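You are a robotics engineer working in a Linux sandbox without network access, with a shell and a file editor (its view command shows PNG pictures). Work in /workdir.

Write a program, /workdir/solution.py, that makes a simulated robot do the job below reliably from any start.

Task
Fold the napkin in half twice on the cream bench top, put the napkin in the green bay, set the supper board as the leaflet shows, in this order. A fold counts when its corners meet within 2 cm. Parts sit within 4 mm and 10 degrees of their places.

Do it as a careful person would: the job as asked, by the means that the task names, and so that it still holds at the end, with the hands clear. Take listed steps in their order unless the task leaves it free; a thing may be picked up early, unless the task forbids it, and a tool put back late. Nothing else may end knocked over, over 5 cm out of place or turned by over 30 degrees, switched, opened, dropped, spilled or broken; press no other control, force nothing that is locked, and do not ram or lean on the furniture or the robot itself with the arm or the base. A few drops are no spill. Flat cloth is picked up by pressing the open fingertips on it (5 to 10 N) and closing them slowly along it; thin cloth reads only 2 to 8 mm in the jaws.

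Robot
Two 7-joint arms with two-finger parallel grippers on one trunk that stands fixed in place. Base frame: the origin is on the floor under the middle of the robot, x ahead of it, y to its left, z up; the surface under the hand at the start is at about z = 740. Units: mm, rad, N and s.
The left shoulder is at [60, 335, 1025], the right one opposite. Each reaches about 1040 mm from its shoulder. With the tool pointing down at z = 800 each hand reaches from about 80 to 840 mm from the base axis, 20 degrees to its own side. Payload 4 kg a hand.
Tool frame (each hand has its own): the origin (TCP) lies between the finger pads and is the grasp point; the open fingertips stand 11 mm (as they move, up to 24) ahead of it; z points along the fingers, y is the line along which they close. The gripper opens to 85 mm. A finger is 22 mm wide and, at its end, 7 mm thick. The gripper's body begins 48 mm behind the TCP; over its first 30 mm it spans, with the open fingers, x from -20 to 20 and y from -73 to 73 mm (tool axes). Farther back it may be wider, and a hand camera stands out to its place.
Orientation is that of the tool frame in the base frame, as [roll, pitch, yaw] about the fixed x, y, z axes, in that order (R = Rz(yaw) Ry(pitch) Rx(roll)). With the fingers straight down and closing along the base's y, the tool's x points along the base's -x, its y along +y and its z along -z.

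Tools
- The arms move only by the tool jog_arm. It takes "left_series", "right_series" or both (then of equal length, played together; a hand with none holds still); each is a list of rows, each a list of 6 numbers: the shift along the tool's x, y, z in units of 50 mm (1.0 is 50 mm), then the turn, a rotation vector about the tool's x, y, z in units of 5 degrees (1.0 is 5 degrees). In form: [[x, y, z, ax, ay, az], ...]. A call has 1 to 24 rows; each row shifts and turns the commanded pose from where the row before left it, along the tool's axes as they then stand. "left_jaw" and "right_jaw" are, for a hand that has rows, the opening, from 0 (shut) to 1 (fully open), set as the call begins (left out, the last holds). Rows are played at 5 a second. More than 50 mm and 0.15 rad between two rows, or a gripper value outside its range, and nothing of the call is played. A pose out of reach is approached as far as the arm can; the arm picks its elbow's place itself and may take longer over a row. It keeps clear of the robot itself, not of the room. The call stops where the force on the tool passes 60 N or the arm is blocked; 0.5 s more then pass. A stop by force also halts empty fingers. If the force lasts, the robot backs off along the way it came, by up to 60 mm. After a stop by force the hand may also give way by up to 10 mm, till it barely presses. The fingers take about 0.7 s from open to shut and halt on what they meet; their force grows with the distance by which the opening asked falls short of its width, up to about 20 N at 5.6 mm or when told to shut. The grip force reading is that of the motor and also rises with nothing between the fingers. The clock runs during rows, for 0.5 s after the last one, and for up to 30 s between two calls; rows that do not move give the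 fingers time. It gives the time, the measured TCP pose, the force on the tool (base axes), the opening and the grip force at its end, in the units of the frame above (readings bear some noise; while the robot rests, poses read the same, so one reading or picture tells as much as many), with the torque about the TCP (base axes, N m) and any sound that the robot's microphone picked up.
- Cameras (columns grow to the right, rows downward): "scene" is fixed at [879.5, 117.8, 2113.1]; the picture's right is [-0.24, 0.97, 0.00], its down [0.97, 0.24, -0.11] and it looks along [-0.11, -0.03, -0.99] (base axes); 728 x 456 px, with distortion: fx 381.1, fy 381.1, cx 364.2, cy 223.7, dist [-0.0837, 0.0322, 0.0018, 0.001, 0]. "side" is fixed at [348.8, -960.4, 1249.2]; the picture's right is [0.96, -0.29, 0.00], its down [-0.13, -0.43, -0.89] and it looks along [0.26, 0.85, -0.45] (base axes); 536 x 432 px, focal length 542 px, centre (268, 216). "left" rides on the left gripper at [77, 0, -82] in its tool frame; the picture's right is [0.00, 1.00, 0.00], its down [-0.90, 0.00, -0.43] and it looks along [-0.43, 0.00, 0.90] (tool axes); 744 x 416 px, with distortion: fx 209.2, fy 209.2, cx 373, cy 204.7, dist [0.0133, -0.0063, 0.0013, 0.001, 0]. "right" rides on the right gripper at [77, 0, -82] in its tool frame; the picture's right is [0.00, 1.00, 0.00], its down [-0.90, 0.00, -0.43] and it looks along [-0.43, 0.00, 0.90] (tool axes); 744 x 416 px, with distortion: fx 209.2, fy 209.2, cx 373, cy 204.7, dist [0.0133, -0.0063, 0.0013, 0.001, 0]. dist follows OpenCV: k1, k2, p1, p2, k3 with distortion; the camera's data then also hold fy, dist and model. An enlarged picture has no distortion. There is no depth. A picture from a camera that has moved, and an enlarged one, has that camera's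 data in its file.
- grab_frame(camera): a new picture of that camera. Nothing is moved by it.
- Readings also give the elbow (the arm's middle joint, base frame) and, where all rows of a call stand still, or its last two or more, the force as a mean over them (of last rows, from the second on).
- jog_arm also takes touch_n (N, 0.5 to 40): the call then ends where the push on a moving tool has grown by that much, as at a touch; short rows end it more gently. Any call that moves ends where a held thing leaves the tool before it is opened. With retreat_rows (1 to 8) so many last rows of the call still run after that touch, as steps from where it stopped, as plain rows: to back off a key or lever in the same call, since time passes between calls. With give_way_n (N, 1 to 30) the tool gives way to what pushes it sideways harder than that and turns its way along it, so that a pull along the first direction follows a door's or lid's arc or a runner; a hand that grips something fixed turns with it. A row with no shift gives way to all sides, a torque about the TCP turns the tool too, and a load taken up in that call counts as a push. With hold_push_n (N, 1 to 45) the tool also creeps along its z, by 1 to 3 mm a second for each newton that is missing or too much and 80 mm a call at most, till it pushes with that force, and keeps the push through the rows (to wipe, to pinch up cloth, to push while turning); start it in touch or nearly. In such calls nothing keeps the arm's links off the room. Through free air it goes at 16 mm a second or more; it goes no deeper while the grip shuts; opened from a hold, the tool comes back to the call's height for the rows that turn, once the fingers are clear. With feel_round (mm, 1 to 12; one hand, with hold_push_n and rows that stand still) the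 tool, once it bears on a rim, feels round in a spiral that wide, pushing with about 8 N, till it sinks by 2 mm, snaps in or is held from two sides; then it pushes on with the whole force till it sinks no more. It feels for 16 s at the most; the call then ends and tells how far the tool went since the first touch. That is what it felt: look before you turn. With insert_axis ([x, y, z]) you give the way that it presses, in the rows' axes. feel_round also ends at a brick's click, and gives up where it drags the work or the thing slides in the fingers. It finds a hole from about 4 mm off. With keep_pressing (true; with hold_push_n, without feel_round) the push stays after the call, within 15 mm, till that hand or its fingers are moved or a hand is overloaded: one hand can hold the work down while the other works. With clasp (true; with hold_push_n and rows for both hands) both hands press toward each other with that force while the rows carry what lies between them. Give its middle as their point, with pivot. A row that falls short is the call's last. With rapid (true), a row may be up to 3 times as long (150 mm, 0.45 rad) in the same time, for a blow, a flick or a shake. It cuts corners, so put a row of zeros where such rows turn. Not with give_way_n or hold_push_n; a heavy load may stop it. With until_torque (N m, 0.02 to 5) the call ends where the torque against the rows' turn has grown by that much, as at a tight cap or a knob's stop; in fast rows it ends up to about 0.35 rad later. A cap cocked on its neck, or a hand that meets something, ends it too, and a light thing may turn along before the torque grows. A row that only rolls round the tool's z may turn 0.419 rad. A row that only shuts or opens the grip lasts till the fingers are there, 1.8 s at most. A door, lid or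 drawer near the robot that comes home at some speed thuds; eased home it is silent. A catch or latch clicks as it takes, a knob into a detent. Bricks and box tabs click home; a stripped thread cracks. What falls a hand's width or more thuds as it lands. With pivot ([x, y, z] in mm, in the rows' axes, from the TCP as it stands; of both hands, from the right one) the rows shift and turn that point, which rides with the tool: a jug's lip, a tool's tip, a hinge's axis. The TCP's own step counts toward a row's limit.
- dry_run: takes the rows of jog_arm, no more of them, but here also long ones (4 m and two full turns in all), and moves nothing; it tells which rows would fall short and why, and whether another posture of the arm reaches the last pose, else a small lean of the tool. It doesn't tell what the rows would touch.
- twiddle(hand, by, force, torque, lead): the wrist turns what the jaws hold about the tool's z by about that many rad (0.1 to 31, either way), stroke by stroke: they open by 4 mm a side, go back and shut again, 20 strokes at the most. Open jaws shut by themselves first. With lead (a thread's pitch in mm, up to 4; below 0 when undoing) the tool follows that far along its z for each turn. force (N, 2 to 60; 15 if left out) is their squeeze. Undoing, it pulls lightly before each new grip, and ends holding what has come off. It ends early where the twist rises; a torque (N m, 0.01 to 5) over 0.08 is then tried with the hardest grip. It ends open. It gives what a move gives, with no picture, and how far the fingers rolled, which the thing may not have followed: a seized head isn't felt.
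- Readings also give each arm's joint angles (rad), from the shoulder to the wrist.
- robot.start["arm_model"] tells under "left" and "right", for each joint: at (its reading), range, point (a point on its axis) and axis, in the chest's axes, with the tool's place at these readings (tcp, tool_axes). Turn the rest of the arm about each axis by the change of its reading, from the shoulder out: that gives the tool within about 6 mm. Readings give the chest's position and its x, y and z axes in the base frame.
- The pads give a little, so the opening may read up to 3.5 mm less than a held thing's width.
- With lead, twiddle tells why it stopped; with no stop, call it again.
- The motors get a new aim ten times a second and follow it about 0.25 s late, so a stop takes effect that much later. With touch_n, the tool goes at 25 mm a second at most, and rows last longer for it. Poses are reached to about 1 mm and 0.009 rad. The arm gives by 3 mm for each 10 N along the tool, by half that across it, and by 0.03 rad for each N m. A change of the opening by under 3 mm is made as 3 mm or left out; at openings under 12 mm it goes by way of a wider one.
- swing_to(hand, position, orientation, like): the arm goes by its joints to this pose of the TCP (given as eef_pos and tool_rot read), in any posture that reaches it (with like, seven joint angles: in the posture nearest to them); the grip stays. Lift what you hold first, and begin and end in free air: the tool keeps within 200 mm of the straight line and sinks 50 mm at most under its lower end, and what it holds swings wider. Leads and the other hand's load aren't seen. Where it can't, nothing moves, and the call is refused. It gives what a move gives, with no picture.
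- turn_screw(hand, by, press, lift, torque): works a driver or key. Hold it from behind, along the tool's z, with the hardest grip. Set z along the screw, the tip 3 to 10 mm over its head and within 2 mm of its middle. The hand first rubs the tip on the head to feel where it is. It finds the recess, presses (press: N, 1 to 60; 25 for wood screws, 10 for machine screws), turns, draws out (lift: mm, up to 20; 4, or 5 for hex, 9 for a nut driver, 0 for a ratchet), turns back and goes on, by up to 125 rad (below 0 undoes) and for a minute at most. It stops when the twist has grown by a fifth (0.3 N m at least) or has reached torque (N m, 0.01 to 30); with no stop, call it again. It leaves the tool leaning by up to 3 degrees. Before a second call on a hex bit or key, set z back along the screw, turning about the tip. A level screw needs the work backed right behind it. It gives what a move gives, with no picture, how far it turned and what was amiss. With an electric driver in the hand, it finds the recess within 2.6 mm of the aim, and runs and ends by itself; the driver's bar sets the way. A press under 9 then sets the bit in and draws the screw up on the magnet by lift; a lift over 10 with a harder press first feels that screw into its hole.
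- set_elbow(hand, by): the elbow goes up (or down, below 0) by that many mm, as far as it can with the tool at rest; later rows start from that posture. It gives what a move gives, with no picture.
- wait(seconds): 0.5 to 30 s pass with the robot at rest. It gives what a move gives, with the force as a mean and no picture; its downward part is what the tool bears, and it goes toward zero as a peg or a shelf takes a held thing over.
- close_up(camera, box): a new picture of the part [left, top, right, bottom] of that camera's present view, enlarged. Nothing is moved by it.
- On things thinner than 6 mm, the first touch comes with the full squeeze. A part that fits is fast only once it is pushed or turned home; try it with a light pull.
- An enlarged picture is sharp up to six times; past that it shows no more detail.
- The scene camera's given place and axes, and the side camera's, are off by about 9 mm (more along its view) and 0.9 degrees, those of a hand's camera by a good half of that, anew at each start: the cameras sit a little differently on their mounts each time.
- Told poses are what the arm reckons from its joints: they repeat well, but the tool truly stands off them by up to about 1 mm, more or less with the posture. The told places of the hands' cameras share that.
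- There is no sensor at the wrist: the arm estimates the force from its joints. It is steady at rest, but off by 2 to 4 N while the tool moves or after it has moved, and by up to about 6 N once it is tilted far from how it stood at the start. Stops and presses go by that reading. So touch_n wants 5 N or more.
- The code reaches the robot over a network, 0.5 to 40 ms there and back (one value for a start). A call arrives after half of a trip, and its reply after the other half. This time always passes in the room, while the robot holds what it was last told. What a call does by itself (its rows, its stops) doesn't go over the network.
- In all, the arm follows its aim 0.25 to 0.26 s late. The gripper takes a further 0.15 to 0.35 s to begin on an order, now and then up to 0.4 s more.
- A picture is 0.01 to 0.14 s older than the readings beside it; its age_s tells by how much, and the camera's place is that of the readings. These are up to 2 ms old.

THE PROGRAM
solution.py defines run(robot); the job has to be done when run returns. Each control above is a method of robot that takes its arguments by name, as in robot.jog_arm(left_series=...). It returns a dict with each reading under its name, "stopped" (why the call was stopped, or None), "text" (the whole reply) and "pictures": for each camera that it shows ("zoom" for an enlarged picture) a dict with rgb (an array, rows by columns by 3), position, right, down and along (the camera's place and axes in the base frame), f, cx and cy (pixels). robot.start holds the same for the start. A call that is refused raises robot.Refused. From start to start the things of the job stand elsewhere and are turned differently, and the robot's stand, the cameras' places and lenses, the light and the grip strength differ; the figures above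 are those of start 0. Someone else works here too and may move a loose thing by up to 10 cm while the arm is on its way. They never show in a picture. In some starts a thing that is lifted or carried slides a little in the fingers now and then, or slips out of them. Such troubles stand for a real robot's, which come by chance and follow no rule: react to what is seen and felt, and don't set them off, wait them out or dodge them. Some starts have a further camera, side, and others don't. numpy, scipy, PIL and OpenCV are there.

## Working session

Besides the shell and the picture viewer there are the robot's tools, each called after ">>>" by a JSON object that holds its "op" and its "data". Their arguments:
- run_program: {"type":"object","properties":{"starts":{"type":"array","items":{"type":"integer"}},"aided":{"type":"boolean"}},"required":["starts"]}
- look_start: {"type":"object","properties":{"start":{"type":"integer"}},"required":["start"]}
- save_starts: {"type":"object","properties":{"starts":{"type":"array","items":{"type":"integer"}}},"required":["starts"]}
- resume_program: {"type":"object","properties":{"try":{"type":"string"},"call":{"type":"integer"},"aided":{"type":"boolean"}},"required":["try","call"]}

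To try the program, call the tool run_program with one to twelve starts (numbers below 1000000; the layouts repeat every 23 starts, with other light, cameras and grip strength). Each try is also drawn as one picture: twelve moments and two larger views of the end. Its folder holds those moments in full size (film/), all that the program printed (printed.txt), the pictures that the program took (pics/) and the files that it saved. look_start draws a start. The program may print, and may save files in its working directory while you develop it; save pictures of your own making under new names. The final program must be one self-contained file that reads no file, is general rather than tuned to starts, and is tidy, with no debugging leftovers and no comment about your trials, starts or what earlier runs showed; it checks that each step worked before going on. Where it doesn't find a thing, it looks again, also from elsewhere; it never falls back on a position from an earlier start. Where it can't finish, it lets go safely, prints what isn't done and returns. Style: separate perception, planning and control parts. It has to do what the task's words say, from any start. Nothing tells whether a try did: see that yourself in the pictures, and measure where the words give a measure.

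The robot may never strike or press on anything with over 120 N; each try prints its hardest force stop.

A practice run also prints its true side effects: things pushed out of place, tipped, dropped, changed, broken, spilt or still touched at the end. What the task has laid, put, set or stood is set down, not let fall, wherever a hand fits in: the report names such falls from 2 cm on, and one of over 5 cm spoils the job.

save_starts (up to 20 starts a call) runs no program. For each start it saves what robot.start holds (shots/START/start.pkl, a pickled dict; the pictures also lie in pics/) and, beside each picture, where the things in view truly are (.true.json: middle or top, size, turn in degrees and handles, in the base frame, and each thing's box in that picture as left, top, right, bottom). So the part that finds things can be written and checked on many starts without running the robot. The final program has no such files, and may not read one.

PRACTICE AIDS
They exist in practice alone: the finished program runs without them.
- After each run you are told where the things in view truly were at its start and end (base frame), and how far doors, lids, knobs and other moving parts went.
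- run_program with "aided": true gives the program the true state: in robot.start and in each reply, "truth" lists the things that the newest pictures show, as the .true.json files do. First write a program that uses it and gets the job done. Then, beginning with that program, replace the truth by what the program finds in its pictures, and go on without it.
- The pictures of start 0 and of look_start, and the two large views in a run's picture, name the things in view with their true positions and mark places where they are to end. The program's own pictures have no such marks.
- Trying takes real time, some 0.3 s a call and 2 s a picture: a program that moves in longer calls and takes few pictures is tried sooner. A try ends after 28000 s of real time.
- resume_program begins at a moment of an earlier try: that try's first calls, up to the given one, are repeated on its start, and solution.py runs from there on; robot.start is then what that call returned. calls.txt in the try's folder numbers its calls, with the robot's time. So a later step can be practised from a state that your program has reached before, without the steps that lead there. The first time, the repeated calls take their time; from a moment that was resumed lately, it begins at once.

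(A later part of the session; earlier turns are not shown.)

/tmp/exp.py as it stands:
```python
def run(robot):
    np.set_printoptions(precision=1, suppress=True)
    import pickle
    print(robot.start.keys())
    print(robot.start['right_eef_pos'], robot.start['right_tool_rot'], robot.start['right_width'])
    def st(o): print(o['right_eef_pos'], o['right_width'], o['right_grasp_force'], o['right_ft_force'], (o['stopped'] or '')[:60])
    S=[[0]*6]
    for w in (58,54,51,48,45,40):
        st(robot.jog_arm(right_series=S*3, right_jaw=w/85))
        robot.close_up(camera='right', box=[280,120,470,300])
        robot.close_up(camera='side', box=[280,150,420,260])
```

```bash
cd /workdir && cat src/5_planning.py src/6_planning_cloth.py src/7_control.py
```

```text
# ======================================================================================
# Planning
# ======================================================================================

OPENING = 85.0
WRIST = 310.0       # from the TCP back to the wrist
REACH = 715.0       # the farthest that the wrist should be from the shoulder
PAD = 11.0          # half a finger's width
HOVER = 75.0        # how far over its grasp a hand stops to look
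SPARE = 12.0        # how much wider than a part the fingers open


def tip_length(opening):
    """How far the fingertips stand ahead of the TCP."""
    return float(np.interp(opening, (0, 25, 42, 64, 85), (23.9, 23.9, 22.0, 17.6, 11.0)))


def tool_axes(side, lean=0.0, roll=0.0):
    """Fingers down and the camera toward `side`; a lean points the fingers that way too."""
    return spin(side) @ rot([roll, 0, 0]) @ rot([0, -lean, 0]) @ np.diag([1.0, -1.0, -1.0])


class Arm:
    """What an arm can reach."""

    def __init__(self, model, chest):
        self.shoulder = np.array(model["point"][1]) + chest
        self.roll_sign = np.sign(np.dot(model["axis"][6], model["tool_axes"][2]))

    def stretch(self, pose):
        return norm(pose.out([0, 0, -WRIST]) - self.shoulder)

    def reaches(self, *poses):
        return all(self.stretch(pose) < REACH for pose in poses)

    def outward(self, point):
        return bearing(point - self.shoulder)

    def way(self, start, goal, last_joint):
        """Poses from start to goal that roll the wrist the way which keeps it off its stops."""
        change = Rotation.from_matrix(start.R.T @ goal.R).as_quat()
        twist = wrap(2 * np.arctan2(change[2], change[3]))
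        swing = rotvec(start.R.T @ goal.R @ spin(-twist))
        drift = wrap(self.outward(goal.p) - self.outward(start.p))
        twist = min((twist, twist - np.sign(twist) * 2 * np.pi),
                    key=lambda turn: abs(last_joint + self.roll_sign * (turn + drift)))
        count = int(1 + np.hypot(twist, norm(swing)) / 0.28)
        return [Pose(start.p + share * (goal.p - start.p), start.R @ rot(share * swing) @ spin(share * twist))
                for share in np.arange(1, count + 1) / count]

    def rest_pose(self):
        side = np.sign(self.shoulder[1]) * 0.75
        return Pose(above(self.shoulder + 370 * toward(side), 360), tool_axes(side, 0.2))

    def vantage(self, camera, point, distance, turn=0.0, lean=0.44, aim=0.12):
        """A tool pose whose camera faces the point from about this far, leaning as much as it must."""
        side = self.outward(point)
        for extra in np.arange(0, 0.9, 0.04):
            axes = rot(-(lean + extra) * toward(side + np.pi / 2)) @ tool_axes(side + turn)
            sight = axes @ camera.R @ unit([0, -aim, 1])
            pose = Pose(point - distance * sight - axes @ camera.p, axes)
            if self.reaches(pose):
                break
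        while not self.reaches(pose):
            pose = pose.moved(-10 * toward(side))
        return pose


def gripper_points(opening):
    """Points on the outside of the fingers, the gripper's body and the camera, in the tool frame."""
    tip, half = tip_length(opening), opening / 2
    sections = [(PAD, half, tip), (PAD, half + 7, tip), (PAD, half + 12, tip - 12), (PAD, half + 13, tip - 30),
                (18, half + 28, tip - 48), (20, 25, -48), (20, 73, -55), (38, 60, -90)]
    points = [(sx * x, sy * y, z) for x, y, z in sections for sx in (-1, 0, 1) for sy in (-1, 1)]
    points += [(x, y, z) for x, z in ((50, -72), (75, -64), (100, -72)) for y in (-24, 0, 24)]
    return np.array(points, float)


def columns(part):
    """Rows of x, y, radius and top z of upright cylinders that hold a part."""
    kind, pose = part.kind, part.pose
    if kind is CARROT:
        centres = pose.out([(x, 0, 9) for x in np.linspace(-45, 45, 7)])
        return np.c_[centres[:, :2], np.linspace(15, 10, 7), centres[:, 2] + np.linspace(17, 7, 7)]
    centres = pose.out([(0, 0, h) for h in np.linspace(0, kind.height, 4)])
    top = centres[:, 2].max() + kind.radius * norm(pose.R[:2, 2])
    return np.c_[centres[:, :2], np.full(4, kind.radius), np.full(4, top)]


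class Surroundings:
    """The things that a hand has to keep clear of."""

    def __init__(self, bench, board, parts):
        self.bench, self.board = bench, board
        self.columns = np.vstack([np.array([[0.0, 0.0, 0.0, 0.0]])] + [columns(part) for part in parts])

    def clearance(self, points):
        """The least distance from these points to the parts, the board and its bay."""
        aside = np.linalg.norm(points[:, None, :2] - self.columns[:, :2], axis=2) - self.columns[:, 2]
        least = np.maximum(aside, points[:, None, 2] - self.columns[:, 3]).min()
        local = self.board.into(points)
        for middle, half, top in (((0, 0), BOARD_HALF, DECK - 4), (BAY_MIDDLE[:2], (BAY_HALF + 6,) * 2, BAY_WALL + 6)):
            aside = (np.abs(local[:, :2] - middle) - half).max(1)
            least = min(least, np.maximum(aside, local[:, 2] - top).min())
        return float(least)

    def cost(self, points):
        """Grows as the points come near a thing, or near the leaflet at the back of the bench."""
        local = self.bench.into(points)
        beyond = max(0.0, np.max(local[:, 0] - 0.3 * local[:, 2]) - 30)
        clearance = self.clearance(points)
        return 0.03 * max(0.0, 12 - clearance) + 0.5 * max(0.0, 3 - clearance) + 0.01 * beyond

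    def carrying_height(self, start, goal, load, least):
        """The lowest lift over the goal at which tool and load pass clear of everything."""
        for lift in np.arange(least, 200, 8.0):
            ends = [Pose(np.r_[pose.p[:2], goal.p[2] + lift], pose.R) for pose in (start, goal)]
            way = [ends[0].blend(ends[1], share).out(load) for share in np.linspace(0, 1, 40)]
            if ends[0].p[2] > start.p[2] + 15 and self.clearance(np.vstack(way)) > 12:
                break
        return float(lift)


def grip_on(kind, side, lean, roll=0.0):
    """The tool's pose in a part's frame when it holds that part."""
    axes = tool_axes(side, lean, roll)
    tip = tip_length(kind.grip_width)
    contact = np.array([-np.clip(20 * np.sin(lean), -5, 5), 0, tip - 4])
    if kind is CARROT:
        pose = Pose(np.array([-4.0, 0, 9.6]) - axes @ contact, axes)
    else:
        pose = Pose(-axes @ contact, axes)
    lowest = pose.out(gripper_points(kind.grip_width + SPARE * (kind is CARROT))[:12])[:, 2].min()
    if kind is CARROT:
        return pose.raised(np.clip(1.5 - lowest, -2, 2))
    return pose.raised(kind.grip_height - lowest)


@dataclass
class Transfer:
    """How a part is taken to its seat: by which hand and grip, and how it is turned at each end."""
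    kind: Kind
    hand: str
    grip: Pose
    pick_yaw: float
    seat_turn: float

    def grasp(self, part):
        return Pose(part.pose.p, spin(self.pick_yaw)) @ self.grip


def plan_transfer(arms, world, part, seat):
    """The plainest way to take a part to its seat that is within reach and clear of other things."""
    kind = part.kind
    points = gripper_points(kind.grip_width + SPARE)
    if kind is CARROT:
        grips = [(side, lean, roll) for side in (0, np.pi) for lean in np.radians(np.arange(-30, 41, 10))
                 for roll in np.radians(np.arange(-30, 31, 5))]
    else:
        grips = [(0, lean, 0) for lean in np.radians(np.arange(0, 41, 4))]

    def rate(arm, grip, spot, yaw):
        tool = Pose(spot, spin(yaw)) @ grip
        off = wrap(tool.yaw - arm.outward(spot))
        if abs(off) > 2.4 or not arm.reaches(tool, tool.raised(70)):
            return np.inf
        return 0.12 * off ** 2 + world.cost(tool.out(points))

    best, best_cost = None, np.inf
    for side, lean, roll in sorted(grips, key=lambda grip: abs(grip[1]) + 3 * abs(grip[2])):
        effort = abs(lean) + 3 * abs(roll)
        if effort > best_cost:
            break
        grip = grip_on(kind, side, lean, roll)
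        for hand, arm in arms.items():
            turns = [0.0] if kind is CARROT else np.radians(np.arange(0, 360, 6))
            picks = [rate(arm, grip, part.pose.p, part.pose.yaw + turn) for turn in turns]
            places = [rate(arm, grip, seat.p, seat.yaw + turn) for turn in turns]
            costs = effort + np.add.outer(picks, places)
            if kind.period:
                costs[np.abs(wrap(np.subtract.outer(turns, turns), kind.period)) > 0.01] = np.inf
            pick, place = np.unravel_index(np.argmin(costs), costs.shape)
            if costs[pick, place] < best_cost:
                best_cost = costs[pick, place]
                best = Transfer(kind, hand, grip, part.pose.yaw + turns[pick], turns[place])
    if best is None:
        raise Failure(f"the {kind.name} is out of reach")
    return best


# ---------------------------------------------------------------- the napkin

DIAGONAL = SIDE * np.sqrt(2)
STROKE_OPENING = 12.0
STEEPEST = 0.85     # the greatest lean at which fingertips are put on cloth


def fingertips(point, axes, opening=0.0):
    """The tool's pose that puts the lowest part of its fingertips at a point."""
    low = np.clip(-axes[2, :2] / 0.05, -1, 1) * (0.9 * PAD, 5)
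    return Pose(point - axes @ [*low, tip_length(opening)], axes)


def tilted(axes, side, lean):
    return rot(-lean * toward(side + np.pi / 2)) @ axes


class Room:
    """Where on the bench top there is room for the napkin."""

    def __init__(self, world):
        self.world, self.bench = world, world.bench

    def inside(self, points):
        """How far points lie within the bench's edges."""
        return (np.divide(BENCH_SIZE, 2) - np.abs(self.bench.into(points)[..., :2])).min(-1)

    def clear(self, points):
        """How far points lie from the parts, the board and the leaflet that stands behind it."""
        columns, board = self.world.columns, self.world.board
        parts = (np.linalg.norm(points[..., None, :2] - columns[:, :2], axis=-1) - columns[:, 2]).min(-1)
        beside = (np.abs(board.into(points)[..., :2]) - BOARD_HALF).max(-1)
        local = (points - board.p) @ self.bench.R
        leaflet = np.maximum(BOARD_HALF[1] + 40 - local[..., 0], np.abs(local[..., 1]) - BOARD_HALF[0] - 60)
        return np.minimum(parts, np.minimum(beside + 15, leaflet))


def stroke_poses(arm, points, turns):
    """Tool poses for a stroke through points that turns the cloth by these angles."""
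    far = max(points, key=lambda point: norm(point - arm.shoulder))
    side = arm.outward(far)
    axes = [tool_axes(side + turn - (turns.max() + turns.min()) / 2) for turn in turns]
    for lean in np.arange(0, STEEPEST + 0.1, 0.04):
        poses = [fingertips(point, tilted(each, side, lean), STROKE_OPENING) for point, each in zip(points, axes)]
        if arm.reaches(*poses):
            break
    return poses


def plan_pull(arm, room, cloth, tip, wanted):
    """The stroke on a tip that draws the napkin out farthest, up to the wanted length.

    The napkin is taken to follow like a trailer. Returns the length gained and the tool's poses.
    """
    start = above(tip.p - 27 * toward(tip.outward))
    offsets, bends, breaks = (each.ravel() for each in np.meshgrid(
        np.radians(np.arange(-90, 91, 10)), np.linspace(-0.008, 0.008, 17), (0, 8, 16)))
    points, axles = np.tile(start, (len(bends), 1)), np.tile(above(cloth.middle), (len(bends), 1))
    length = np.full(len(bends), norm(start - axles[0]))
    first, heading = bearing(start - axles[0]), tip.outward + offsets
    width = np.abs((cloth.outline - cloth.middle) @ toward(first + np.pi / 2)).max()
    tail = cloth.depth(cloth.middle, first)
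    gain, alive = np.zeros(len(bends)), np.ones(len(bends), bool)
    trace, best, slack = [(points, np.zeros(len(bends)))], (0.0, 0.0, 0, 0), None
    for index in range(1, 33):
        heading = heading + 20 * bends * (index > breaks)
        points = points + min(20.0, wanted / 2) * np.c_[np.cos(heading), np.sin(heading), 0 * heading]
        reach = np.linalg.norm(points - axles, axis=1)
        ahead = (points - axles) / reach[:, None]
        alive &= reach > length - 25
        more = np.maximum(reach - length, 0)
        gain, length = gain + more, np.minimum(length + 0.4 * more, np.maximum(length, DIAGONAL / 2 - 27))
        axles = points - ahead * np.minimum(reach, length)[:, None]
        aside = np.cross(UP, ahead) * np.minimum(width + 0.15 * gain, max(width, 190))[:, None]
        body = np.stack([axles + aside, axles - aside, axles - ahead * tail, points + 27 * ahead], 1)
        margins = np.minimum(room.clear(body) - 15, room.inside(body) + 25)
        slack = np.minimum(margins[len(bends) // 2], 0) if slack is None else slack
        alive &= ((margins > slack - 5).all(1) & (room.inside(points) > 22)
                  & (np.linalg.norm((points - arm.shoulder)[:, :2], axis=1) < REACH + 215))
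        turns = trace[-1][1] + wrap(np.arctan2(ahead[:, 1], ahead[:, 0]) - first - trace[-1][1])
        trace.append((points, turns))
        scores = np.where(alive & (np.abs(turns) < 2.7),
                          np.minimum(gain, wanted) - 2 * index - 12 * np.abs(offsets) - 500 * np.abs(bends), -1)
        choice = int(scores.argmax())
        best = max(best, (scores[choice], gain[choice], choice, index))
    _, gained, choice, count = best
    points, turns = (np.array([step[k][choice] for step in trace[:count + 1]]) for k in (0, 1))
    DBG("  pull", round(wanted), round(gained), room.bench.into(points[np.linspace(0, count, 5).astype(int)])[:, :2].round().tolist(), round(np.degrees(turns[-1])))
    return gained, stroke_poses(arm, points, turns)


def least_lean(arm, points, sides, opening=0.0):
    """How much the tool must lean toward `sides` to put its fingertips at points; arrays broadcast."""
    leans = np.arange(0, 1.25, 0.025)
    offset = (points - arm.shoulder)[..., None, :]
    length = WRIST + tip_length(opening)
    stretch = np.sqrt((offset[..., 0] - length * np.sin(leans) * np.cos(sides)[..., None]) ** 2
                      + (offset[..., 1] - length * np.sin(leans) * np.sin(sides)[..., None]) ** 2
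                      + (offset[..., 2] + length * np.cos(leans)) ** 2)
    return np.where(stretch < REACH - 3, leans, np.inf).min(-1)


def held_pose(arm, held, point, axes):
    """The tool's pose with what it holds at a point, leaning away from the shoulder as it must."""
    for extra in np.arange(0, 1.1, 0.02):
        leaning = tilted(axes, arm.outward(point), extra)
        pose = Pose(point - leaning @ held, leaning)
        if arm.reaches(pose):
            break
    return pose


# ======================================================================================
# Control
# ======================================================================================

STILL = [[0.0] * 6]
TOUCH = 5.0


class Rig:
    """The robot's arms and cameras."""

    def __init__(self, robot):
        self.robot = robot
        self.reading = start = robot.start
        self.arms = {hand: Arm(start["arm_model"][hand], np.array(start["chest position"])) for hand in HANDS}
        self.mounts = {camera: np.zeros(6) for camera in start["pictures"]}
        self.tints = {camera: np.zeros(2) for camera in start["pictures"]}
        self.lenses = {camera: View(picture, np.zeros(6), (0, 0)) for camera, picture in start["pictures"].items()}
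        self.cameras = {hand: self.pose(hand).inverse() @ self.lenses[hand].told for hand in HANDS}

    def pose(self, hand):
        return Pose(np.array(self.reading[hand + "_eef_pos"], float),
                    Rotation.from_euler("xyz", self.reading[hand + "_tool_rot"]).as_matrix())

    def width(self, hand):
        return self.reading[hand + "_width"]

    def look(self, camera, points=None):
        """An enlarged view that holds these points, or the whole view."""
        lens = self.lenses[camera]
        size = np.array(lens.rgb.shape[1::-1])
        low, high = np.zeros(2), size
        if points is not None:
            if camera in HANDS:
                lens.told = self.pose(camera) @ self.cameras[camera]
            lens.remount(self.mounts[camera])
            pixels = np.clip(lens.project(np.reshape(points, (-1, 3))), 0, size)
            half = size / 2 * np.clip(np.max(np.ptp(pixels, axis=0) / size), 1 / 6, 1)
            middle = np.clip((pixels.min(0) + pixels.max(0)) / 2, half, size - half)
            low, high = middle - half, middle + half
        return self.enlarge(camera, (*low, *high))

    def enlarge(self, camera, box):
        reply = self.robot.close_up(camera=camera, box=[int(round(value)) for value in box])
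        return View(reply["pictures"]["zoom"], self.mounts[camera], self.tints[camera])

    def play(self, rows, opening=None, **options):
        """Plays the rows of each hand. Returns why they were stopped, or None."""
        for first in range(0, len(next(iter(rows.values()))), 24):
            series = {hand + "_series": rows[hand][first:first + 24] for hand in rows}
            if opening is not None:
                series.update({hand + "_jaw": float(np.clip(opening / OPENING, 0, 1)) for hand in rows})
            self.reading = self.robot.jog_arm(**series, **options)
            if self.reading["stopped"]:
                break
        return self.reading["stopped"]

    def follow(self, ways, step=45.0, turn=0.145, opening=None, **options):
        """Takes the hands through their lists of poses, in step with each other."""
        now = {hand: self.pose(hand) for hand in ways}
        rows = {hand: [] for hand in ways}
        for goals in zip(*ways.values()):
            legs = {hand: (goal.p - now[hand].p, rotvec(now[hand].R.T @ goal.R)) for hand, goal in zip(ways, goals)}
            count = int(np.ceil(max(max(norm(shift) / step, norm(twist) / turn) for shift, twist in legs.values()) - 1e-4))
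            for hand, (shift, twist) in legs.items():
                for index in range(count):
                    axes = now[hand].R @ rot(twist * index / count)
                    rows[hand].append((np.r_[shift @ axes / 50, twist / np.radians(5)] / count).tolist())
            now = dict(zip(ways, goals))
        return self.play({hand: rows[hand] or STILL for hand in rows}, opening, **options)

    def move(self, hand, *poses, **options):
        return self.follow({hand: poses}, **options)

    def way(self, hand, goal, start=None):
        return self.arms[hand].way(start or self.pose(hand), goal, self.reading[hand + "_joint angles"][6])

    def travel(self, hand, goal, clear=140.0, **options):
        """Goes to a pose by way of at least this height over the bench."""
        start, arm = self.pose(hand), self.arms[hand]
        if norm(flat(goal.p - start.p)) < 25 and norm(rotvec(start.R.T @ goal.R)) < 0.2:
            return self.move(hand, goal, **options)
        ends = [pose.raised(max(0.0, TOP + clear - pose.p[2])) for pose in (start, goal)]
        stop = self.move(hand, ends[0], *self.way(hand, ends[1], ends[0]), goal, **options)
        if stop or (arm.reaches(goal) and norm(self.pose(hand).p - goal.p) > 15):
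            self.move(hand, self.pose(hand).raised(30))
            stop = self.move(hand, *self.way(hand, ends[1]), goal)
        return stop

    def settle(self, hand, goal, **options):
        """Goes to a pose nearby and corrects till the tool is there."""
        for _ in range(3):
            self.move(hand, goal, **options)
            if norm(self.pose(hand).p - goal.p) < 0.3:
                break

    def pause(self, hands, rows=1, opening=None, **options):
        return self.play({hand: STILL * rows for hand in hands}, opening, **options)

    def grip(self, hands, opening, **options):
        """Sends the fingers to an opening and waits till they have come to rest."""
        self.pause(hands, 4, opening, **options)
        for _ in range(8):
            before = [self.width(hand) for hand in hands]
            self.pause(hands, 2, **options)
            if np.allclose([self.width(hand) for hand in hands], before, atol=0.35):
                break

    def touch(self, hand, goal, slack, step=3.0):
        """Goes toward a pose till the tool meets something.

        The force reading can feign a touch, so one that comes more than `slack` early must repeat.
        """
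        for _ in range(4):
            before = self.pose(hand).p
            stopped = self.move(hand, goal, step=step, touch_n=TOUCH)
            here = self.pose(hand).p
            if not stopped or norm(here - goal.p) < slack or norm(here - before) < 0.8:
                break

    def downward(self, hand):
        """Straight down, in the tool's axes."""
        return (-UP @ self.pose(hand).R).tolist()

    def rest(self, *hands):
        for hand in hands:
            goal = self.arms[hand].rest_pose()
            if norm(self.pose(hand).p - goal.p) > 20:
                self.travel(hand, goal, clear=250)

    def view_from_above(self, hand, point, distance, half, turn=0.0, lean=0.44):
        """Takes the hand's camera over a point and returns a view of the square round it."""
        pose = self.arms[hand].vantage(self.cameras[hand], point, distance, turn, lean)
        self.travel(hand, pose)
        self.pause([hand])
        return self.look(hand, point + lathe(((half, 0),), 8))

    def view_past_fingers(self, hand, point, distance):
        """Takes the hand's camera over a point and returns the part of its view that the fingers leave free."""
        self.travel(hand, self.arms[hand].vantage(self.cameras[hand], point, distance, lean=0.15, aim=0.3))
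        self.pause([hand])
        lens = self.lenses[hand]
        bottom = lens.centre[1] + 0.16 * lens.f
        half = bottom / 2 * lens.rgb.shape[1] / lens.rgb.shape[0]
        return self.enlarge(hand, (lens.centre[0] - half, 0, lens.centre[0] + half, bottom))

    def press(self, hand, pose, opening, push):
        """Brings the fingertips down on cloth, to about a pose. Returns the options that keep up the push."""
        self.travel(hand, pose.raised(60), opening=opening)
        self.move(hand, pose.raised(22), step=25)
        self.touch(hand, pose.raised(-10), 22)
        hold = dict(hold_push_n=push, insert_axis=self.downward(hand))
        self.pause([hand], 2, **hold)
        return hold

    def stroke(self, hand, poses, opening, push):
        """Presses on cloth at the first pose, takes it along through the others and lifts off."""
        self.press(hand, poses[0], opening, push)
        height = self.pose(hand).p[2] - poses[0].p[2]
        self.move(hand, *(pose.raised(height) for pose in poses[1:]), step=21, turn=0.12, hold_push_n=push)
        DBG("  stroke", round(height, 1), self.pose(hand).p - poses[-1].p, self.reading[hand + "_ft_force"], self.reading["stopped"])
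        self.move(hand, self.pose(hand).raised(70))

    def pinch(self, hand, pose, opening, closed, push):
        """Gathers cloth into a pleat between the fingers. Returns the width that they hold."""
        hold = self.press(hand, pose, opening, push)
        self.pause([hand], 2, closed, **hold)
        self.move(hand, self.pose(hand).raised(6), step=6)
        DBG("  pinch", hand, self.width(hand), "lean", round(np.degrees(np.arccos(-pose.R[2, 2]))))
        return self.width(hand)
```

```bash
cd /workdir && cat src/8_job_board.py src/9_job_cloth.py devlib.py dev_board.py mk.sh
```

```text
# ======================================================================================
# The job
# ======================================================================================

class Workplace:
    """Finds the bench and the board, and calibrates the hands' cameras on the board."""

    def __init__(self, rig):
        self.rig = rig
        rig.rest(*HANDS)
        rough = self.search_board()
        seats = rough.out([105, 0, DECK])
        self.near, self.far = sorted(HANDS, key=lambda hand: norm(seats - rig.arms[hand].shoulder))
        self.board = self.calibrate(rough)
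        self.bench = self.locate_bench()

    def search_board(self):
        rig = self.rig
        board = find_board(rig.look("scene"))
        for hand, side in ((hand, side) for side in (0.0, 0.7, -0.7) for hand in HANDS):
            if board is not None:
                return board
            spot = above(rig.arms[hand].shoulder + 650 * toward(side))
            board = find_board(rig.view_from_above(hand, spot, 520, 600))
            rig.rest(hand)
        raise Failure("the supper board was not found")

    def overview(self, hand, board):
        """A view of the whole board, from which the camera's colour cast is taken."""
        rig = self.rig
        view = rig.view_from_above(hand, board.p, 420, 200)
        rig.tints[hand] += bench_colour(view, board) - BENCH_COLOUR
        return view

    def calibrate(self, board):
        rig, hand = self.rig, self.near
        for _ in range(3):
            views = [self.overview(hand, board)]
            board = find_board(views[0]) or board
            board, _, _ = fit_board(views, board, rig.mounts[hand], (16, 8))
            seats = board.out([105, 0, DECK])
            views += [rig.view_from_above(hand, seats, 260, 105, turn, lean)
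                      for turn, lean in ((0, 0.25), (1.2, 0.1), (-1.2, 0.1))]
            board, mount, agree = fit_board(views, board, rig.mounts[hand], (12, 8, 4, 3, 2), free_mount=True)
            if agree > 700:
                break
        else:
            raise Failure("the hand's camera could not be calibrated on the board")
        rig.mounts[hand] = mount
        rig.rest(hand)
        views = [self.overview(self.far, board), rig.view_from_above(self.far, board.p, 300, 140, lean=0.3)]
        _, mount, agree = fit_board(views, board, np.zeros(6), (16, 10, 6, 3, 2), False, True)
        if agree > 250:
            rig.mounts[self.far] = mount
        rig.rest(self.far)
        return board

    def locate_bench(self):
        """The bench from the fixed camera, shifted by that camera's error at the board."""
        view = self.rig.look("scene")
        seen = find_board(view) or self.board
        self.rig.tints["scene"] += bench_colour(view, seen) - BENCH_COLOUR
        return find_bench(view, seen).moved(self.board.p - seen.p)

    def refit_board(self, view, hand):
        """Follows the board, which is loose, in a view of a part of it. Returns whether it showed."""
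        for reaches, enough in (((3, 2), 90), ((12, 6, 3, 2), 160)):
            board, _, agree = fit_board([view], self.board, self.rig.mounts[hand], reaches)
            DBG("  refit", reaches, agree, board.p - self.board.p)
            if agree > enough:
                self.board = board
                return True
        return False


@dataclass
class Hold:
    """A part in a hand: its pose in the tool, and that pose as the hand's camera alone would have it."""
    step: Step
    plan: Transfer
    shape: Kind
    pose: Pose
    seen: Pose


class Setter:
    """Sets the loose parts on the board."""

    def __init__(self, place):
        self.place, self.rig = place, place.rig
        self.loose, self.seated, self.phantoms = [], [], []
        self.free_spot = None

    def world(self, without=None):
        parts = [part for part in self.loose + self.seated if part is not without]
        return Surroundings(self.place.bench, self.place.board, parts)

    def add_loose(self, part):
        self.loose = [old for old in self.loose if not same_spot(old, part)] + [part]

    def note(self, view):
        """Brings the list of loose parts up to date with a view."""
        for part in find_parts(view, self.place.board):
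            on_bench = np.all(np.abs(self.place.bench.into(part.pose.p)[:2]) < np.array(BENCH_SIZE) / 2 + 10)
            doubtful = part.support < 0.45 and any(same_spot(part, ghost) for ghost in self.phantoms)
            if on_bench and not doubtful and not any(same_spot(part, done) for done in self.seated):
                self.add_loose(part)

    def survey(self, wanted):
        """Looks over the bench from one place after another till the wanted kinds are found."""
        board, bench = self.place.board, self.place.bench
        middle = bench.into(board.p)
        spots = ((-120, 70), (-40, -240), (-150, -120), (-100, 260), (80, -280), (0, 0), (-150, -330), (60, 300))
        for x, y in spots:
            spot = bench.out(middle + [x, y, 0])
            hand = min(HANDS, key=lambda name: norm(spot - self.rig.arms[name].shoulder)
                       + 150 * (name != self.place.near))
            self.rig.rest(other(hand))
            self.note(self.rig.view_from_above(hand, spot, 400, 230))
            if all(sum(part.kind is kind for part in self.loose) >= wanted.count(kind) for kind in wanted):
                return

    def seat_pose(self, step):
        """Where a part belongs; one that goes on another follows that one's place."""
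        pose = step.pose(self.place.board)
        if step.stacked:
            pose.p[:2] = self.seated[-1].pose.p[:2]
        return pose

    def next_stop(self, step, part):
        """The step itself; but a part that may lie askew on the board is first stood on the bench."""
        board = self.place.board
        if (self.free_spot is None or not floor_height(board, part.pose.p)
                or norm(part.pose.p - step.pose(board).p) < 2.0 or part.pose.p[2] > TOP + DECK + RIM):
            return step
        return Step(step.kind, tuple(board.into(self.free_spot.p)), play=0, turn=self.free_spot.yaw - board.yaw)

    def sight(self, hand, part):
        """A close look at a resting part. Returns it as it lies, or None if it isn't there."""
        view = self.rig.look(hand, surround(part, 17))
        return with_star_turn(view, track_part(view, part, resting_motions(part.kind)))

    def approach(self, step):
        """Brings a hand over the part, as it lies when the hand gets there.

        Returns the part, the step that it takes next, and the plan for that.
        """
        rig, kind = self.rig, step.kind
        for _ in range(8):
            if not any(part.kind is kind for part in self.loose):
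                self.survey([kind])
            part = max((part for part in self.loose if part.kind is kind),
                       key=lambda part: part.support, default=None)
            if part is None:
                break
            plan = plan_transfer(rig.arms, self.world(part), part, self.seat_pose(self.next_stop(step, part)))
            rig.rest(other(plan.hand))
            rig.travel(plan.hand, plan.grasp(part).raised(HOVER), opening=kind.grip_width + SPARE)
            rig.pause([plan.hand])
            self.loose.remove(part)
            self.note(rig.look(plan.hand, part.pose.p + lathe(((150, 0),), 8)))
            close = self.sight(plan.hand, part)
            DBG("  approach", kind.name, plan.hand, close and (close.pose.p - part.pose.p, round(close.support, 2)))
            if close is not None:
                self.add_loose(close)
                stop, arm = self.next_stop(step, close), {plan.hand: rig.arms[plan.hand]}
                return close, stop, plan_transfer(arm, self.world(close), close, self.seat_pose(stop))
            self.phantoms.append(part)
        raise Failure(f"the {kind.name} was not found")

    def pick(self, step):
        """Takes hold of a part. Returns the hold, or None if that failed."""
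        rig, kind = self.rig, step.kind
        part, stop, plan = self.approach(step)
        hand = plan.hand
        rig.travel(hand, plan.grasp(part).raised(HOVER), clear=0)
        rig.move(hand, plan.grasp(part).raised(kind.height - kind.grip_height + 10), step=30)
        rig.pause([hand])
        seen, hold = self.sight(hand, part), None
        if seen is not None and norm(seen.pose.p - part.pose.p) < 3:
            grasp = plan.grasp(part).moved((seen.pose.p - part.pose.p) / 2)
            rig.touch(hand, grasp, 2, step=4)
            if norm(rig.pose(hand).p - grasp.p) < 4:
                for opening in closing_steps(kind):
                    rig.grip([hand], opening)
                hold = self.measure_hold(stop, plan, part)
        if hold is None:
            DBG("  pick failed", seen and seen.pose.p - part.pose.p, rig.width(hand), rig.pose(hand).p - plan.grasp(part).p)
            self.let_go(hand, kind)
            return None
        self.loose.remove(part)
        if not floor_height(self.place.board, part.pose.p):
            self.free_spot = part.pose
        return hold

    def measure_hold(self, step, plan, part):
        """How a part that still rests on its surface sits between the closed fingers."""
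        rig, hand, kind = self.rig, plan.hand, part.kind
        tool = rig.pose(hand)
        if kind is not PIE and abs(rig.width(hand) + 1 - kind.grip_width) > 4:
            return None
        pose = Pose(part.pose.p, spin(plan.pick_yaw))
        shape = squeezed(kind, tool.R[:, 1] @ pose.R, rig.width(hand))
        view = rig.look(hand, surround(part, 12))
        rested = track_part(view, Part(shape, pose), resting_motions(kind))
        DBG("  hold", rig.width(hand), rig.reading[hand + "_grasp_force"], rested and (tool.R.T @ (rested.pose.p - pose.p), round(rested.support, 2)))
        if rested is None:
            return None
        seen = fit_outlines(view, shape, rested.pose, sliding_motions(kind, tool))
        return Hold(step, plan, shape, tool.inverse() @ rested.pose, tool.inverse() @ seen.pose)

    def still_held(self, hold):
        """Looks at the part in the hand, and takes in how far it has slid."""
        rig, hand, kind = self.rig, hold.plan.hand, hold.step.kind
        rig.pause([hand])
        if kind is not PIE and rig.width(hand) < closing_steps(kind)[-1] + 3:
            DBG("  lost", rig.width(hand), (rig.pose(hand) @ hold.pose).p)
            return False
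        tool = rig.pose(hand)
        before = Part(hold.shape, tool @ hold.seen)
        view = rig.look(hand, surround(before, 16))
        motions = sliding_motions(kind, tool)
        now = track_part(view, before, motions)
        if now is None:
            DBG("  lost or unseen", rig.width(hand), (rig.pose(hand) @ hold.pose).p)
            return kind is not PIE
        still = fit_outlines(view, hold.shape, before.pose, motions[1:2], (1.5, 1.0))
        slide = tool.inverse() @ now.pose @ hold.seen.inverse()
        DBG("  held", rig.width(hand), slide.out(hold.seen.p) - hold.seen.p, np.degrees(rotvec(slide.R))[1].round(1), round(now.support, 2), round(still.support, 2), TRUE(kind, tool @ hold.pose, tool))
        if still.support < 0.7 * now.support:
            hold.pose, hold.seen = slide @ hold.pose, slide @ hold.seen
        return True

    def let_go(self, hand, kind):
        self.rig.grip([hand], kind.grip_width + SPARE)
        self.rig.move(hand, self.rig.pose(hand).raised(HOVER), step=20)
        self.rig.pause([hand])

    def target(self, hold):
        """The tool's pose with the held part in its seat."""
        seat = self.seat_pose(hold.step)
        return Pose(seat.p, spin(seat.yaw + hold.plan.seat_turn)) @ hold.pose.inverse()

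    def carry(self, hold):
        """Takes a part, as low as is clear, to just over its seat. Returns whether it is still held."""
        rig, hand, step = self.rig, hold.plan.hand, hold.step
        start = rig.pose(hand)
        rig.move(hand, start.raised(10), step=5)
        if not self.still_held(hold):
            return False
        target = self.target(hold)
        load = np.vstack([gripper_points(step.kind.grip_width), hold.pose.out(footprint(step.kind))])
        hover = target.raised(self.world().carrying_height(start, target, load, step.sink + 14))
        DBG("  lift", hover.p[2] - start.p[2])
        for _ in range(3):
            lifted = Pose(np.r_[rig.pose(hand).p[:2], hover.p[2]], rig.pose(hand).R)
            stopped = rig.move(hand, lifted, *rig.way(hand, hover, lifted), target.raised(step.sink + 14), step=30)
            if not self.still_held(hold):
                return False
            if not stopped:
                break
        return True

    def lower(self, hold):
        """Lowers a part into its seat, trying a little to each side if it meets the rim."""
        rig, hand, step = self.rig, hold.plan.hand, hold.step
        for x, y in ((0, 0), (0, 0), (1, 0), (-1, 0), (0, 1), (0, -1), (2, 0), (-2, 0), (0, 0)):
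            if (x, y) == (0, 0):
                rig.move(hand, self.target(hold).raised(step.sink + 14), step=10)
                if not self.still_held(hold):
                    return
                if step in LEAFLET and not step.stacked:
                    self.place.refit_board(rig.look(hand, self.seat_pose(step).p + lathe(((95, 0),), 8)), hand)
            target = self.target(hold)
            target = target.moved(step.play * flat(target.R @ [x, y, 0]))
            rig.settle(hand, target.raised(step.sink + 4), step=12)
            rig.touch(hand, target.raised(-5.0), 7.0, step=1.5 if step.sink < 10 else 2.5)
            DBG("  gap", (x, y), rig.pose(hand).p - target.p, rig.reading[hand + "_ft_force"])
            if rig.pose(hand).p[2] - target.p[2] < max(2.8, step.sink / 3) or not step.play:
                return
            rig.move(hand, rig.pose(hand).raised(3))
        rig.touch(hand, self.target(hold), 0)

    def is_seated(self, step, part):
        seat = step.pose(self.place.board)
        turn = wrap(part.pose.yaw - seat.yaw, step.kind.period) if step.kind.period else 0.0
        DBG("  seated", seat.into(part.pose.p), round(np.degrees(turn)), round(part.support, 2))
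        return norm(part.pose.p - seat.p) < (3.5 if step.stacked else 2.8) and abs(turn) < np.radians(7)

    def set_part(self, step):
        for _ in range(8):
            hold = self.pick(step)
            if hold is None:
                continue
            hand = hold.plan.hand
            if self.carry(hold):
                self.lower(hold)
            last_seen = self.rig.pose(hand) @ hold.pose
            self.let_go(hand, step.kind)
            part = self.sight(hand, Part(step.kind, self.seat_pose(hold.step)))
            DBG(step.kind.name, self.rig.reading["time"], part is not None)
            if part is not None and self.is_seated(step, part):
                self.seated.append(part)
                return
            height = floor_height(self.place.board, last_seen.p)
            self.add_loose(part or Part(step.kind, Pose.level(last_seen.p, last_seen.yaw, height), 2.0))
        raise Failure(f"the {step.kind.name} could not be set in its place")

    def set_board(self):
        self.survey([step.kind for step in LEAFLET])
        for step in LEAFLET:
            self.set_part(step)


class Folder:
    """Spreads the napkin, folds it twice and lays it in the bay."""

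    def __init__(self, place, world):
        self.place, self.rig, self.room = place, place.rig, Room(world)
        self.rig.rest(*HANDS)
        self.middle = Cloth(self.rig.look("scene"), place.bench, 620).middle
        self.hand = min(HANDS, key=lambda hand: norm(self.middle - self.rig.arms[hand].shoulder))
        self.arm = self.rig.arms[self.hand]

    def look(self):
        """The whole napkin, seen from above."""
        self.rig.rest(other(self.hand))
        for distance in (540, 560, 640):
            view = self.rig.view_past_fingers(self.hand, self.middle, distance)
            cloth = Cloth(view, Pose.level(self.middle, self.place.bench.yaw, 2), 380)
            self.middle = (cloth.outline.min(0) + cloth.outline.max(0)) / 2
            DBG(SNAPC(view, cloth, self.place.bench))
            if cloth.whole:
                break
        return cloth

    def pull(self, cloth, tip, wanted):
        gained, poses = plan_pull(self.arm, self.room, cloth, tip, wanted)
        if gained > 5:
            self.rig.stroke(self.hand, poses, STROKE_OPENING, 6)
            end = poses[-1].out([0, 0, 24])
            self.middle = above(end + unit(self.middle - end) * min(norm(self.middle - end), 190))
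        return gained

import pickle
LOG = open('log.txt', 'w')
def DBG(*a): print(*a, file=LOG, flush=True)
class Spy:
    def __init__(s, robot):
        s.r = robot; s.start = dict(robot.start); s.Refused = robot.Refused; s.n = 0; Spy.me = s; s.truth = {}
        s.take(s.start)
        if 'scene' not in s.start['pictures']:
            s.start['pictures'] = {c: s.grab_frame(camera=c)['pictures'][c] for c in ('scene', 'left', 'right')}
    def take(s, out):
        s.time = out.get('time', getattr(s, 'time', 0))
        if out.get('truth'):
            s.last = out['truth']
            for t in out['truth']: s.truth[t['name']] = t
    def __getattr__(s, name):
        def call(**k):
            out = getattr(s.r, name)(**k); s.n += 1; s.take(out)
            if out.get('stopped') and 'as much as was asked' not in out['stopped']: DBG('   STOP', s.n, out['stopped'][11:95])
            return out
        return call
def TRUE(kind, pose, tool):
    mid = pose.out([0, 0, kind.height / 2 if kind is not CARROT else 9.3]) if kind is not CANDLE else pose.out([0, 0, 26])
    c = [np.array(t['centre'], float) for t in getattr(Spy.me, 'last', []) if t['name'] == kind.name]
    return ('true', tool.R.T @ (min(c, key=lambda p: norm(p - mid)) - mid)) if c else ''
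def true_bench():
    t = Spy.me.truth['cream bench top']; return Pose.level(t['top'], np.radians(t['yaw'] + 90))
def true_corners(): return np.array(Spy.me.truth['napkin']['own_corners'], float)
SNAP = [0]
def snap(view, centre, yaw, tag='', half=260):
    pts = grid(Pose.level(centre, yaw), half, half, 1.0)[::-1, ::-1]
    im = np.nan_to_num(np.dstack([view.sample(view.rgb[..., k], pts) for k in (2, 1, 0)])).astype(np.uint8).copy()
    if 'napkin' in Spy.me.truth:
        for i, c in enumerate(Pose.level(centre, yaw).into(true_corners())):
            cv2.putText(im, str(i), (int(half - c[1]) + 4 * i - 6, int(half - c[0]) - 4), 0, .45, (255, 0, 0), 1); cv2.circle(im, (int(half - c[1]), int(half - c[0])), 2, (0, 255, 0), -1)
    cv2.putText(im, tag, (4, 18), 0, .6, (0, 0, 0), 2); cv2.imwrite('o%02d.png' % SNAP[0], im); SNAP[0] += 1
np.set_printoptions(precision=1, suppress=True, legacy='1.25')
def SNAPC(view, c, bench, half=330):
    fr = Pose.level(bench.out([-70, 330, 0]), bench.yaw, 2) if bench.into(c.middle)[1] > 60 else Pose.level(c.middle, bench.yaw, 2)
    pts = grid(fr, half, half, 1.5)[::-1, ::-1]
    im = np.nan_to_num(np.dstack([view.sample(view.rgb[..., k], pts) for k in (2, 1, 0)])).astype(np.uint8).copy()
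    f = lambda P: tuple(int(x) for x in ((half - fr.into(P)[:2]) / 1.5)[::-1])
    tips = c.tips(); s = ''
    for t in tips:
        cv2.line(im, f(t.p), f(t.p + 20 * toward(t.outward)), (0, 255, 255), 2); cv2.putText(im, '%d' % (100 * t.lattice), f(t.p + 30 * toward(t.outward)), 0, .6, (0, 0, 0), 2)
    if 'napkin' in Spy.me.truth:
        C = true_corners()
        for i, q in enumerate(C): cv2.circle(im, f(q), 3, (0, 255, 0), -1); cv2.putText(im, str(i), f(q), 0, .6, (255, 0, 0), 2)
        s = ' '.join('%d,%d,%d' % tuple(q) for q in bench.into(C)) + ' ' + ' '.join(f'{i}{j}:{norm(C[i] - C[j]):.0f}' for i in range(4) for j in range(i) if norm(C[i] - C[j]) < 80)
    cv2.imwrite('o%02d.png' % SNAP[0], im); SNAP[0] += 1
    fr, hf = c.box()
    return 'o%02d t%d n%d %.2f %s box %.0f %.0f | %s' % (SNAP[0] - 1, Spy.me.time, Spy.me.n, c.share, '' if c.whole else 'CUT', *(2 * hf), s)
def run(robot):
    rig = Rig(Spy(robot))
    try:
        place = Workplace(rig)
        Setter(place).set_board()
    except Failure as e:
        print(e)
    rig.rest(*HANDS)
cat src/[1-9]*.py devlib.py "$@" > solution.py; python3 -m py_compile solution.py
```

```bash
cd /workdir && cat clothlib.py; echo ------; cat exp_fold2.py; echo ------; cat exp.py; ls runs | tail -20; cat om.py
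```

```text
def fingertips(point, axes):
    """The tool pose that puts the lowest edge of the shut fingertips at a point."""
    return Pose(point - axes @ [-0.9 * PAD * np.clip(axes[2, 0] / 0.05, -1, 1), 0, 24], axes)

def lean_for(arm, points, side, least=0.0):
    for lean in np.arange(least, 0.9, 0.035):
        if arm.reaches(*[fingertips(p, tool_axes(side, lean)) for p in points]): break
    return lean

def leaned(arm, point, axes):
    for extra in np.arange(0, 1.1, 0.02):
        pose = fingertips(point, rot(-extra * toward(arm.outward(point) + np.pi / 2)) @ axes)
        if arm.reaches(pose): break
    return pose

def pinch(rig, hand, p, R, opening, push, lower=0, tries=3):
    rig.travel(hand, fingertips(above(p, 60), R), opening=opening)
    for k in range(tries):
        rig.move(hand, fingertips(above(p, 14 + lower), R), step=25, opening=opening)
        rig.touch(hand, fingertips(above(p, -10), R), 16 + lower, step=3)
        hold = dict(hold_push_n=push, insert_axis=rig.downward(hand))
        rig.pause([hand], 2, **hold)
        rig.pause([hand], 2, opening=0, **hold)
        rig.move(hand, fingertips(above(p, 6), R), step=6)
        DBG('  pinch', hand, rig.width(hand), 'lean', round(np.degrees(np.arccos(-R[2, 2]))))
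        if rig.width(hand) > 0.6: return True
        rig.pause([hand], 2, opening=opening)
    return False

NS = [0]
def shot(rig, hand, tag=''):
    v = rig.look(hand); cv2.imwrite('s%02d%s.png' % (NS[0], tag), v.rgb[..., ::-1].astype(np.uint8)); NS[0] += 1

def look(rig, hand, bench, tag, centre=None):
    c = true_corners().mean(0) if centre is None else centre
    rig.rest(other(hand))
    v = rig.view_from_above(hand, above(c), 430, 235)
    C = true_corners(); snap(v, C.mean(0), bench.yaw, tag); return C

def ridge(rig, bench, weak, A, B, half, lay_mid, lay_turn, sgn, opening, push, weak_lean=0.0, strong_lean=0.0, over=25, end=10):
    "A weak's point, B strong's. lay_mid: final middle of the ridge; sgn: lay direction = sgn * left normal of A->B"
    strong = other(weak); side = bearing(B - A); gap = norm(flat(B - A))
    lw = lean_for(rig.arms[weak], [above(A)], side, weak_lean)
    ls = lean_for(rig.arms[strong], [above(B)], side, strong_lean)
    grips = {strong: (B, tool_axes(side, ls)), weak: (A, tool_axes(side, lw))}
    for hand, (p, R) in grips.items():
        if not pinch(rig, hand, p, R, opening, push): return False
    shot(rig, weak, 'pinched')
    d = sgn * toward(side + lay_turn + np.pi / 2); mid0 = above((A + B) / 2); H = half + 12
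    keys = [(mid0 + UP * H * .5, 0), (mid0 + UP * H, 0)]
    hang = above(lay_mid) - d * (half + over)
    keys += [((mid0 + hang) / 2 + UP * H, lay_turn / 2), (hang + UP * H, lay_turn)]
    keys += [(hang + d * (half + over) * s + UP * (H * z + end * (1 - z)), lay_turn) for s, z in ((.15, .82), (.35, .58), (.6, .3), (.82, .08), (1, 0))]
    def poses(hand, sign, ks): return [leaned(rig.arms[hand], m + sign * gap / 2 * toward(side + t), spin(t) @ grips[hand][1]) for m, t in ks]
    for ks, step in ((keys[:2], 25), (keys[2:4], 20), (keys[4:], 16)):
        ways = {weak: poses(weak, -1, ks), strong: poses(strong, 1, ks)}
        rig.follow(ways, step=step); rig.pause(HANDS, 2)
        DBG('  at', [round(norm(rig.pose(h).p - ways[h][-1].p)) for h in HANDS], [rig.width(h) for h in HANDS])
        shot(rig, weak); corners(bench, '   ')
    DBG('  laid', bench.into(true_corners()).round().tolist())
    rig.pause(HANDS, 4, opening=22)
    rig.follow({h: [rig.pose(h).raised(70)] for h in HANDS}, step=14)
    return True

def gaps(C): return {f'{i}{j}': round(norm(C[i] - C[j])) for i in range(4) for j in range(i) if norm(C[i] - C[j]) < 90}

def shove(rig, hand, start, goal, opening=80, push=4):
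    "start, goal: level poses; the tool's side is their yaw"
    lean = max(lean_for(rig.arms[hand], [p.p], p.yaw) for p in (start, goal))
    def tool(pose, h):
        t = fingertips(above(pose.p, h), tool_axes(pose.yaw, lean)); return t.moved(t.R[:, 2] * (24 - tip_length(opening)))
    rig.travel(hand, tool(start, 60), opening=opening)
    rig.move(hand, tool(start, 18), step=25)
    rig.touch(hand, tool(start, -10), 20)
    hold = dict(hold_push_n=push, insert_axis=rig.downward(hand))
    rig.pause([hand], 2, **hold)
    rel = start.inverse() @ rig.pose(hand)
    n = 6
    rig.move(hand, *[start.blend(goal, k / n) @ rel for k in range(1, n + 1)], step=12, turn=.1, **hold)
    rig.move(hand, rig.pose(hand).raised(70))

def corners(bench, tag):
    C = true_corners(); DBG(tag, bench.into(C).round().astype(int).tolist(), gaps(C)); return C

def strip_frame(C, closed_hint):
    "x points from the closed edge to the open edge"
    d = np.linalg.norm(C - C[0], axis=1); o = np.argsort(d); a, b = C[o[:2]].mean(0), C[o[2:]].mean(0)
    n = toward(bearing(b - a) + np.pi / 2); M = (a + b) / 2
    if n @ (closed_hint - M) > 0: n = -n
    return Pose.level(M - n * 78, bearing(n))
def centre(): return np.array(Spy.me.truth['napkin']['centre'], float)

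def square_frame(C, c, closed_hint):
    "x points to the closed edge (second fold)"
    d = bearing(flat(c - C.mean(0))); opts = [d + np.pi / 4, d - np.pi / 4]
    return Pose.level(c, min(opts, key=lambda a: abs(wrap(a - closed_hint))))
def true_bay():
    t = Spy.me.truth['green bay']; return Pose.level(t['top'], np.radians(t['yaw']), 12)
def scene(rig, p, tag):
    v = rig.look('scene', p + lathe(((160, 0),), 8)); cv2.imwrite('s%02d%s.png' % (NS[0], tag), v.rgb[..., ::-1].astype(np.uint8)); NS[0] += 1
------
def run(robot):
    g=Rig(robot); B=Bench(g.truth['cream bench top']); h,wk=('right','left') if B.yaw<-.1 else ('left','right'); HS=('left','right')
    V=lambda x,y,z=0: at(B.W(x,y),z); D=lambda a: np.radians(a)+B.yaw
    def L(tag=''): return look(g,h,B,B.W(-150,360),tag=tag)
    def peek(tag):
        g.grab(wk); C=np.array(g.truth['napkin']['own_corners'])
        print(tag,*['%d,%d,%d'%tuple(B.L(c)) for c in C],g.r['left_width'],g.r['right_width']); return C
    C=L()
    e=unit(at(C[2]+C[3]-C[0]-C[1],0)); w=np.cross(e,[0,0,1.]); K=at((C[0]+C[1])/2,740)
    P={wk:K+e*40+w*16,h:K+e*40+w*132}; R={}
    best=None
    for da in np.radians([0,10,-10,20,-20,30,-30]):
        Q=level(g,wk,[P[wk]],ang(e)+da); t=np.arccos(min(1,-Q[2,2])); c=t+abs(da)+(reach(g,wk,P[wk]+[0,0,24],Q)>716)*9
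        if best is None or c<best[0]: best=(c,da,t)
    R[wk]=tool(ang(w)+np.pi+best[1],-max(best[2],.45)); R[h]=tool(ang(w)+np.pi,.1); print(np.degrees(best[1:]))
    for a in (h,wk): g.go(a,tip(P[a],R[a],60),R[a],jaw=.6)
    for a in (h,wk): g.move(a,[(tip(P[a],R[a],16),R[a])],step=25); g.move(a,[(tip(P[a],R[a],-12),R[a])],step=3,touch_n=5)
    jog2(g,{a:STILL*2 for a in HS},hold_push_n=10); jog2(g,{a:STILL*2 for a in HS},jaw=0,hold_push_n=10)
    def both(pts,c=K,an=ang(e),step=25):
        T=rot([0,0,an-ang(e)]); move2(g,{a:[tp(g,a,at(c+T@(P[a]-K+e*(x-40)),z),T@R[a]) for x,z in pts] for a in HS},step)
    both([(45,15)],step=8); peek('up'); both([(90,120),(80,220),(40,290)]); robot.wait(seconds=1); peek('hang')
    both([(45,250),(190,100)],step=20); C=peek('half'); c=at((C[2]+C[3])/2,0)
    both([(120,80),(72,30),(65,10)],c,step=20); peek('down')
    for a in HS: p,Q=g.pose(a); g.move(a,[(p-[0,0,15],Q)],step=3,touch_n=5)
    jog2(g,{a:STILL*2 for a in HS},hold_push_n=5)
    for j,d in ((.2,8),(.4,9),(.6,8)):
        jog2(g,{a:[[float(x) for x in g.pose(a)[1].T@-e*d/3/50]+[0.,0,0]]*3 for a in HS},jaw=j,hold_push_n=5)
    move2(g,{a:[(g.pose(a)[0]+[0,0,70],g.pose(a)[1])] for a in HS})
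    park(g,wk,B); C=L('f2'); print('spread',round(max(np.linalg.norm((a-b)[:2]) for a in C for b in C)))
------
def run(robot):
    rig = Rig(Spy(robot)); rig.look('scene'); bench = true_bench()
    weak, strong = 'right', 'left'
    C = corners(bench, 'start'); S = strip_frame(C, centre())
    def log(tag, hand): 
        rig.look(hand); L = S.into(true_corners()); DBG(tag, rig.width(hand), rig.reading[hand + '_ft_force'][2], L.round().astype(int).tolist())
    log('start', strong)
    for hand, p, lean in ((strong, S.out([60, 0, 0]), -.1), (weak, S.out([-52, 0, 0]), .4)):
        R = tool_axes(S.yaw, lean)
        rig.travel(hand, fingertips(above(p, 60), R), opening=70)
        rig.move(hand, fingertips(above(p, 14), R), step=25)
        rig.touch(hand, fingertips(above(p, -10), R), 20, step=3)
        hold = dict(hold_push_n=10, insert_axis=rig.downward(hand))
        rig.pause([hand], 2, **hold); log('press', hand)
        for o in (45, 25, 15, 8) if hand == strong else (8,):
            rig.pause([hand], 2, opening=o, **hold); log(o, hand)
        rig.move(hand, fingertips(above(p, 6), R), step=6); log('up', hand)
    shot(rig, weak)
    for z in (40, 60):
        rig.follow({h: [rig.pose(h).raised(z)] for h in HANDS}, step=20); log('lift', weak); shot(rig, weak)
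    rig.pause(HANDS, 4, opening=0); log('shut', weak); DBG(rig.width(strong)); shot(rig, weak)
036_start7
037_start4
038_start11
038_start12
038_start13
038_start14
038_start15
038_start19
038_start20
038_start6
038_start8
038_start9
039_start0
040_start18
041_start18
042_start18
043_start18
044_start18
045_start18
046_start18
import sys,glob,cv2,numpy as np,os
# om.py runprefix [cell]  -> montage of o*.png, one try after another
ds=sorted(glob.glob(f'runs/{sys.argv[1]}*')); w=int(sys.argv[2]) if len(sys.argv)>2 else 250
pat=sys.argv[3] if len(sys.argv)>3 else 'o*.png'
cols=1500//w; ims=[]
for d in ds:
    for f in sorted(glob.glob(d+'/'+pat)):
        im=cv2.resize(cv2.imread(f),(w,w),interpolation=cv2.INTER_AREA); cv2.putText(im,d.split('start')[1]+' '+os.path.basename(f)[:-4],(3,14),0,.5,(0,0,0),2); ims.append(im)
while len(ims)%cols: ims.append(ims[0]*0)
cv2.imwrite('v/m.png',np.vstack([np.hstack(ims[i:i+cols]) for i in range(0,len(ims),cols)]))
```

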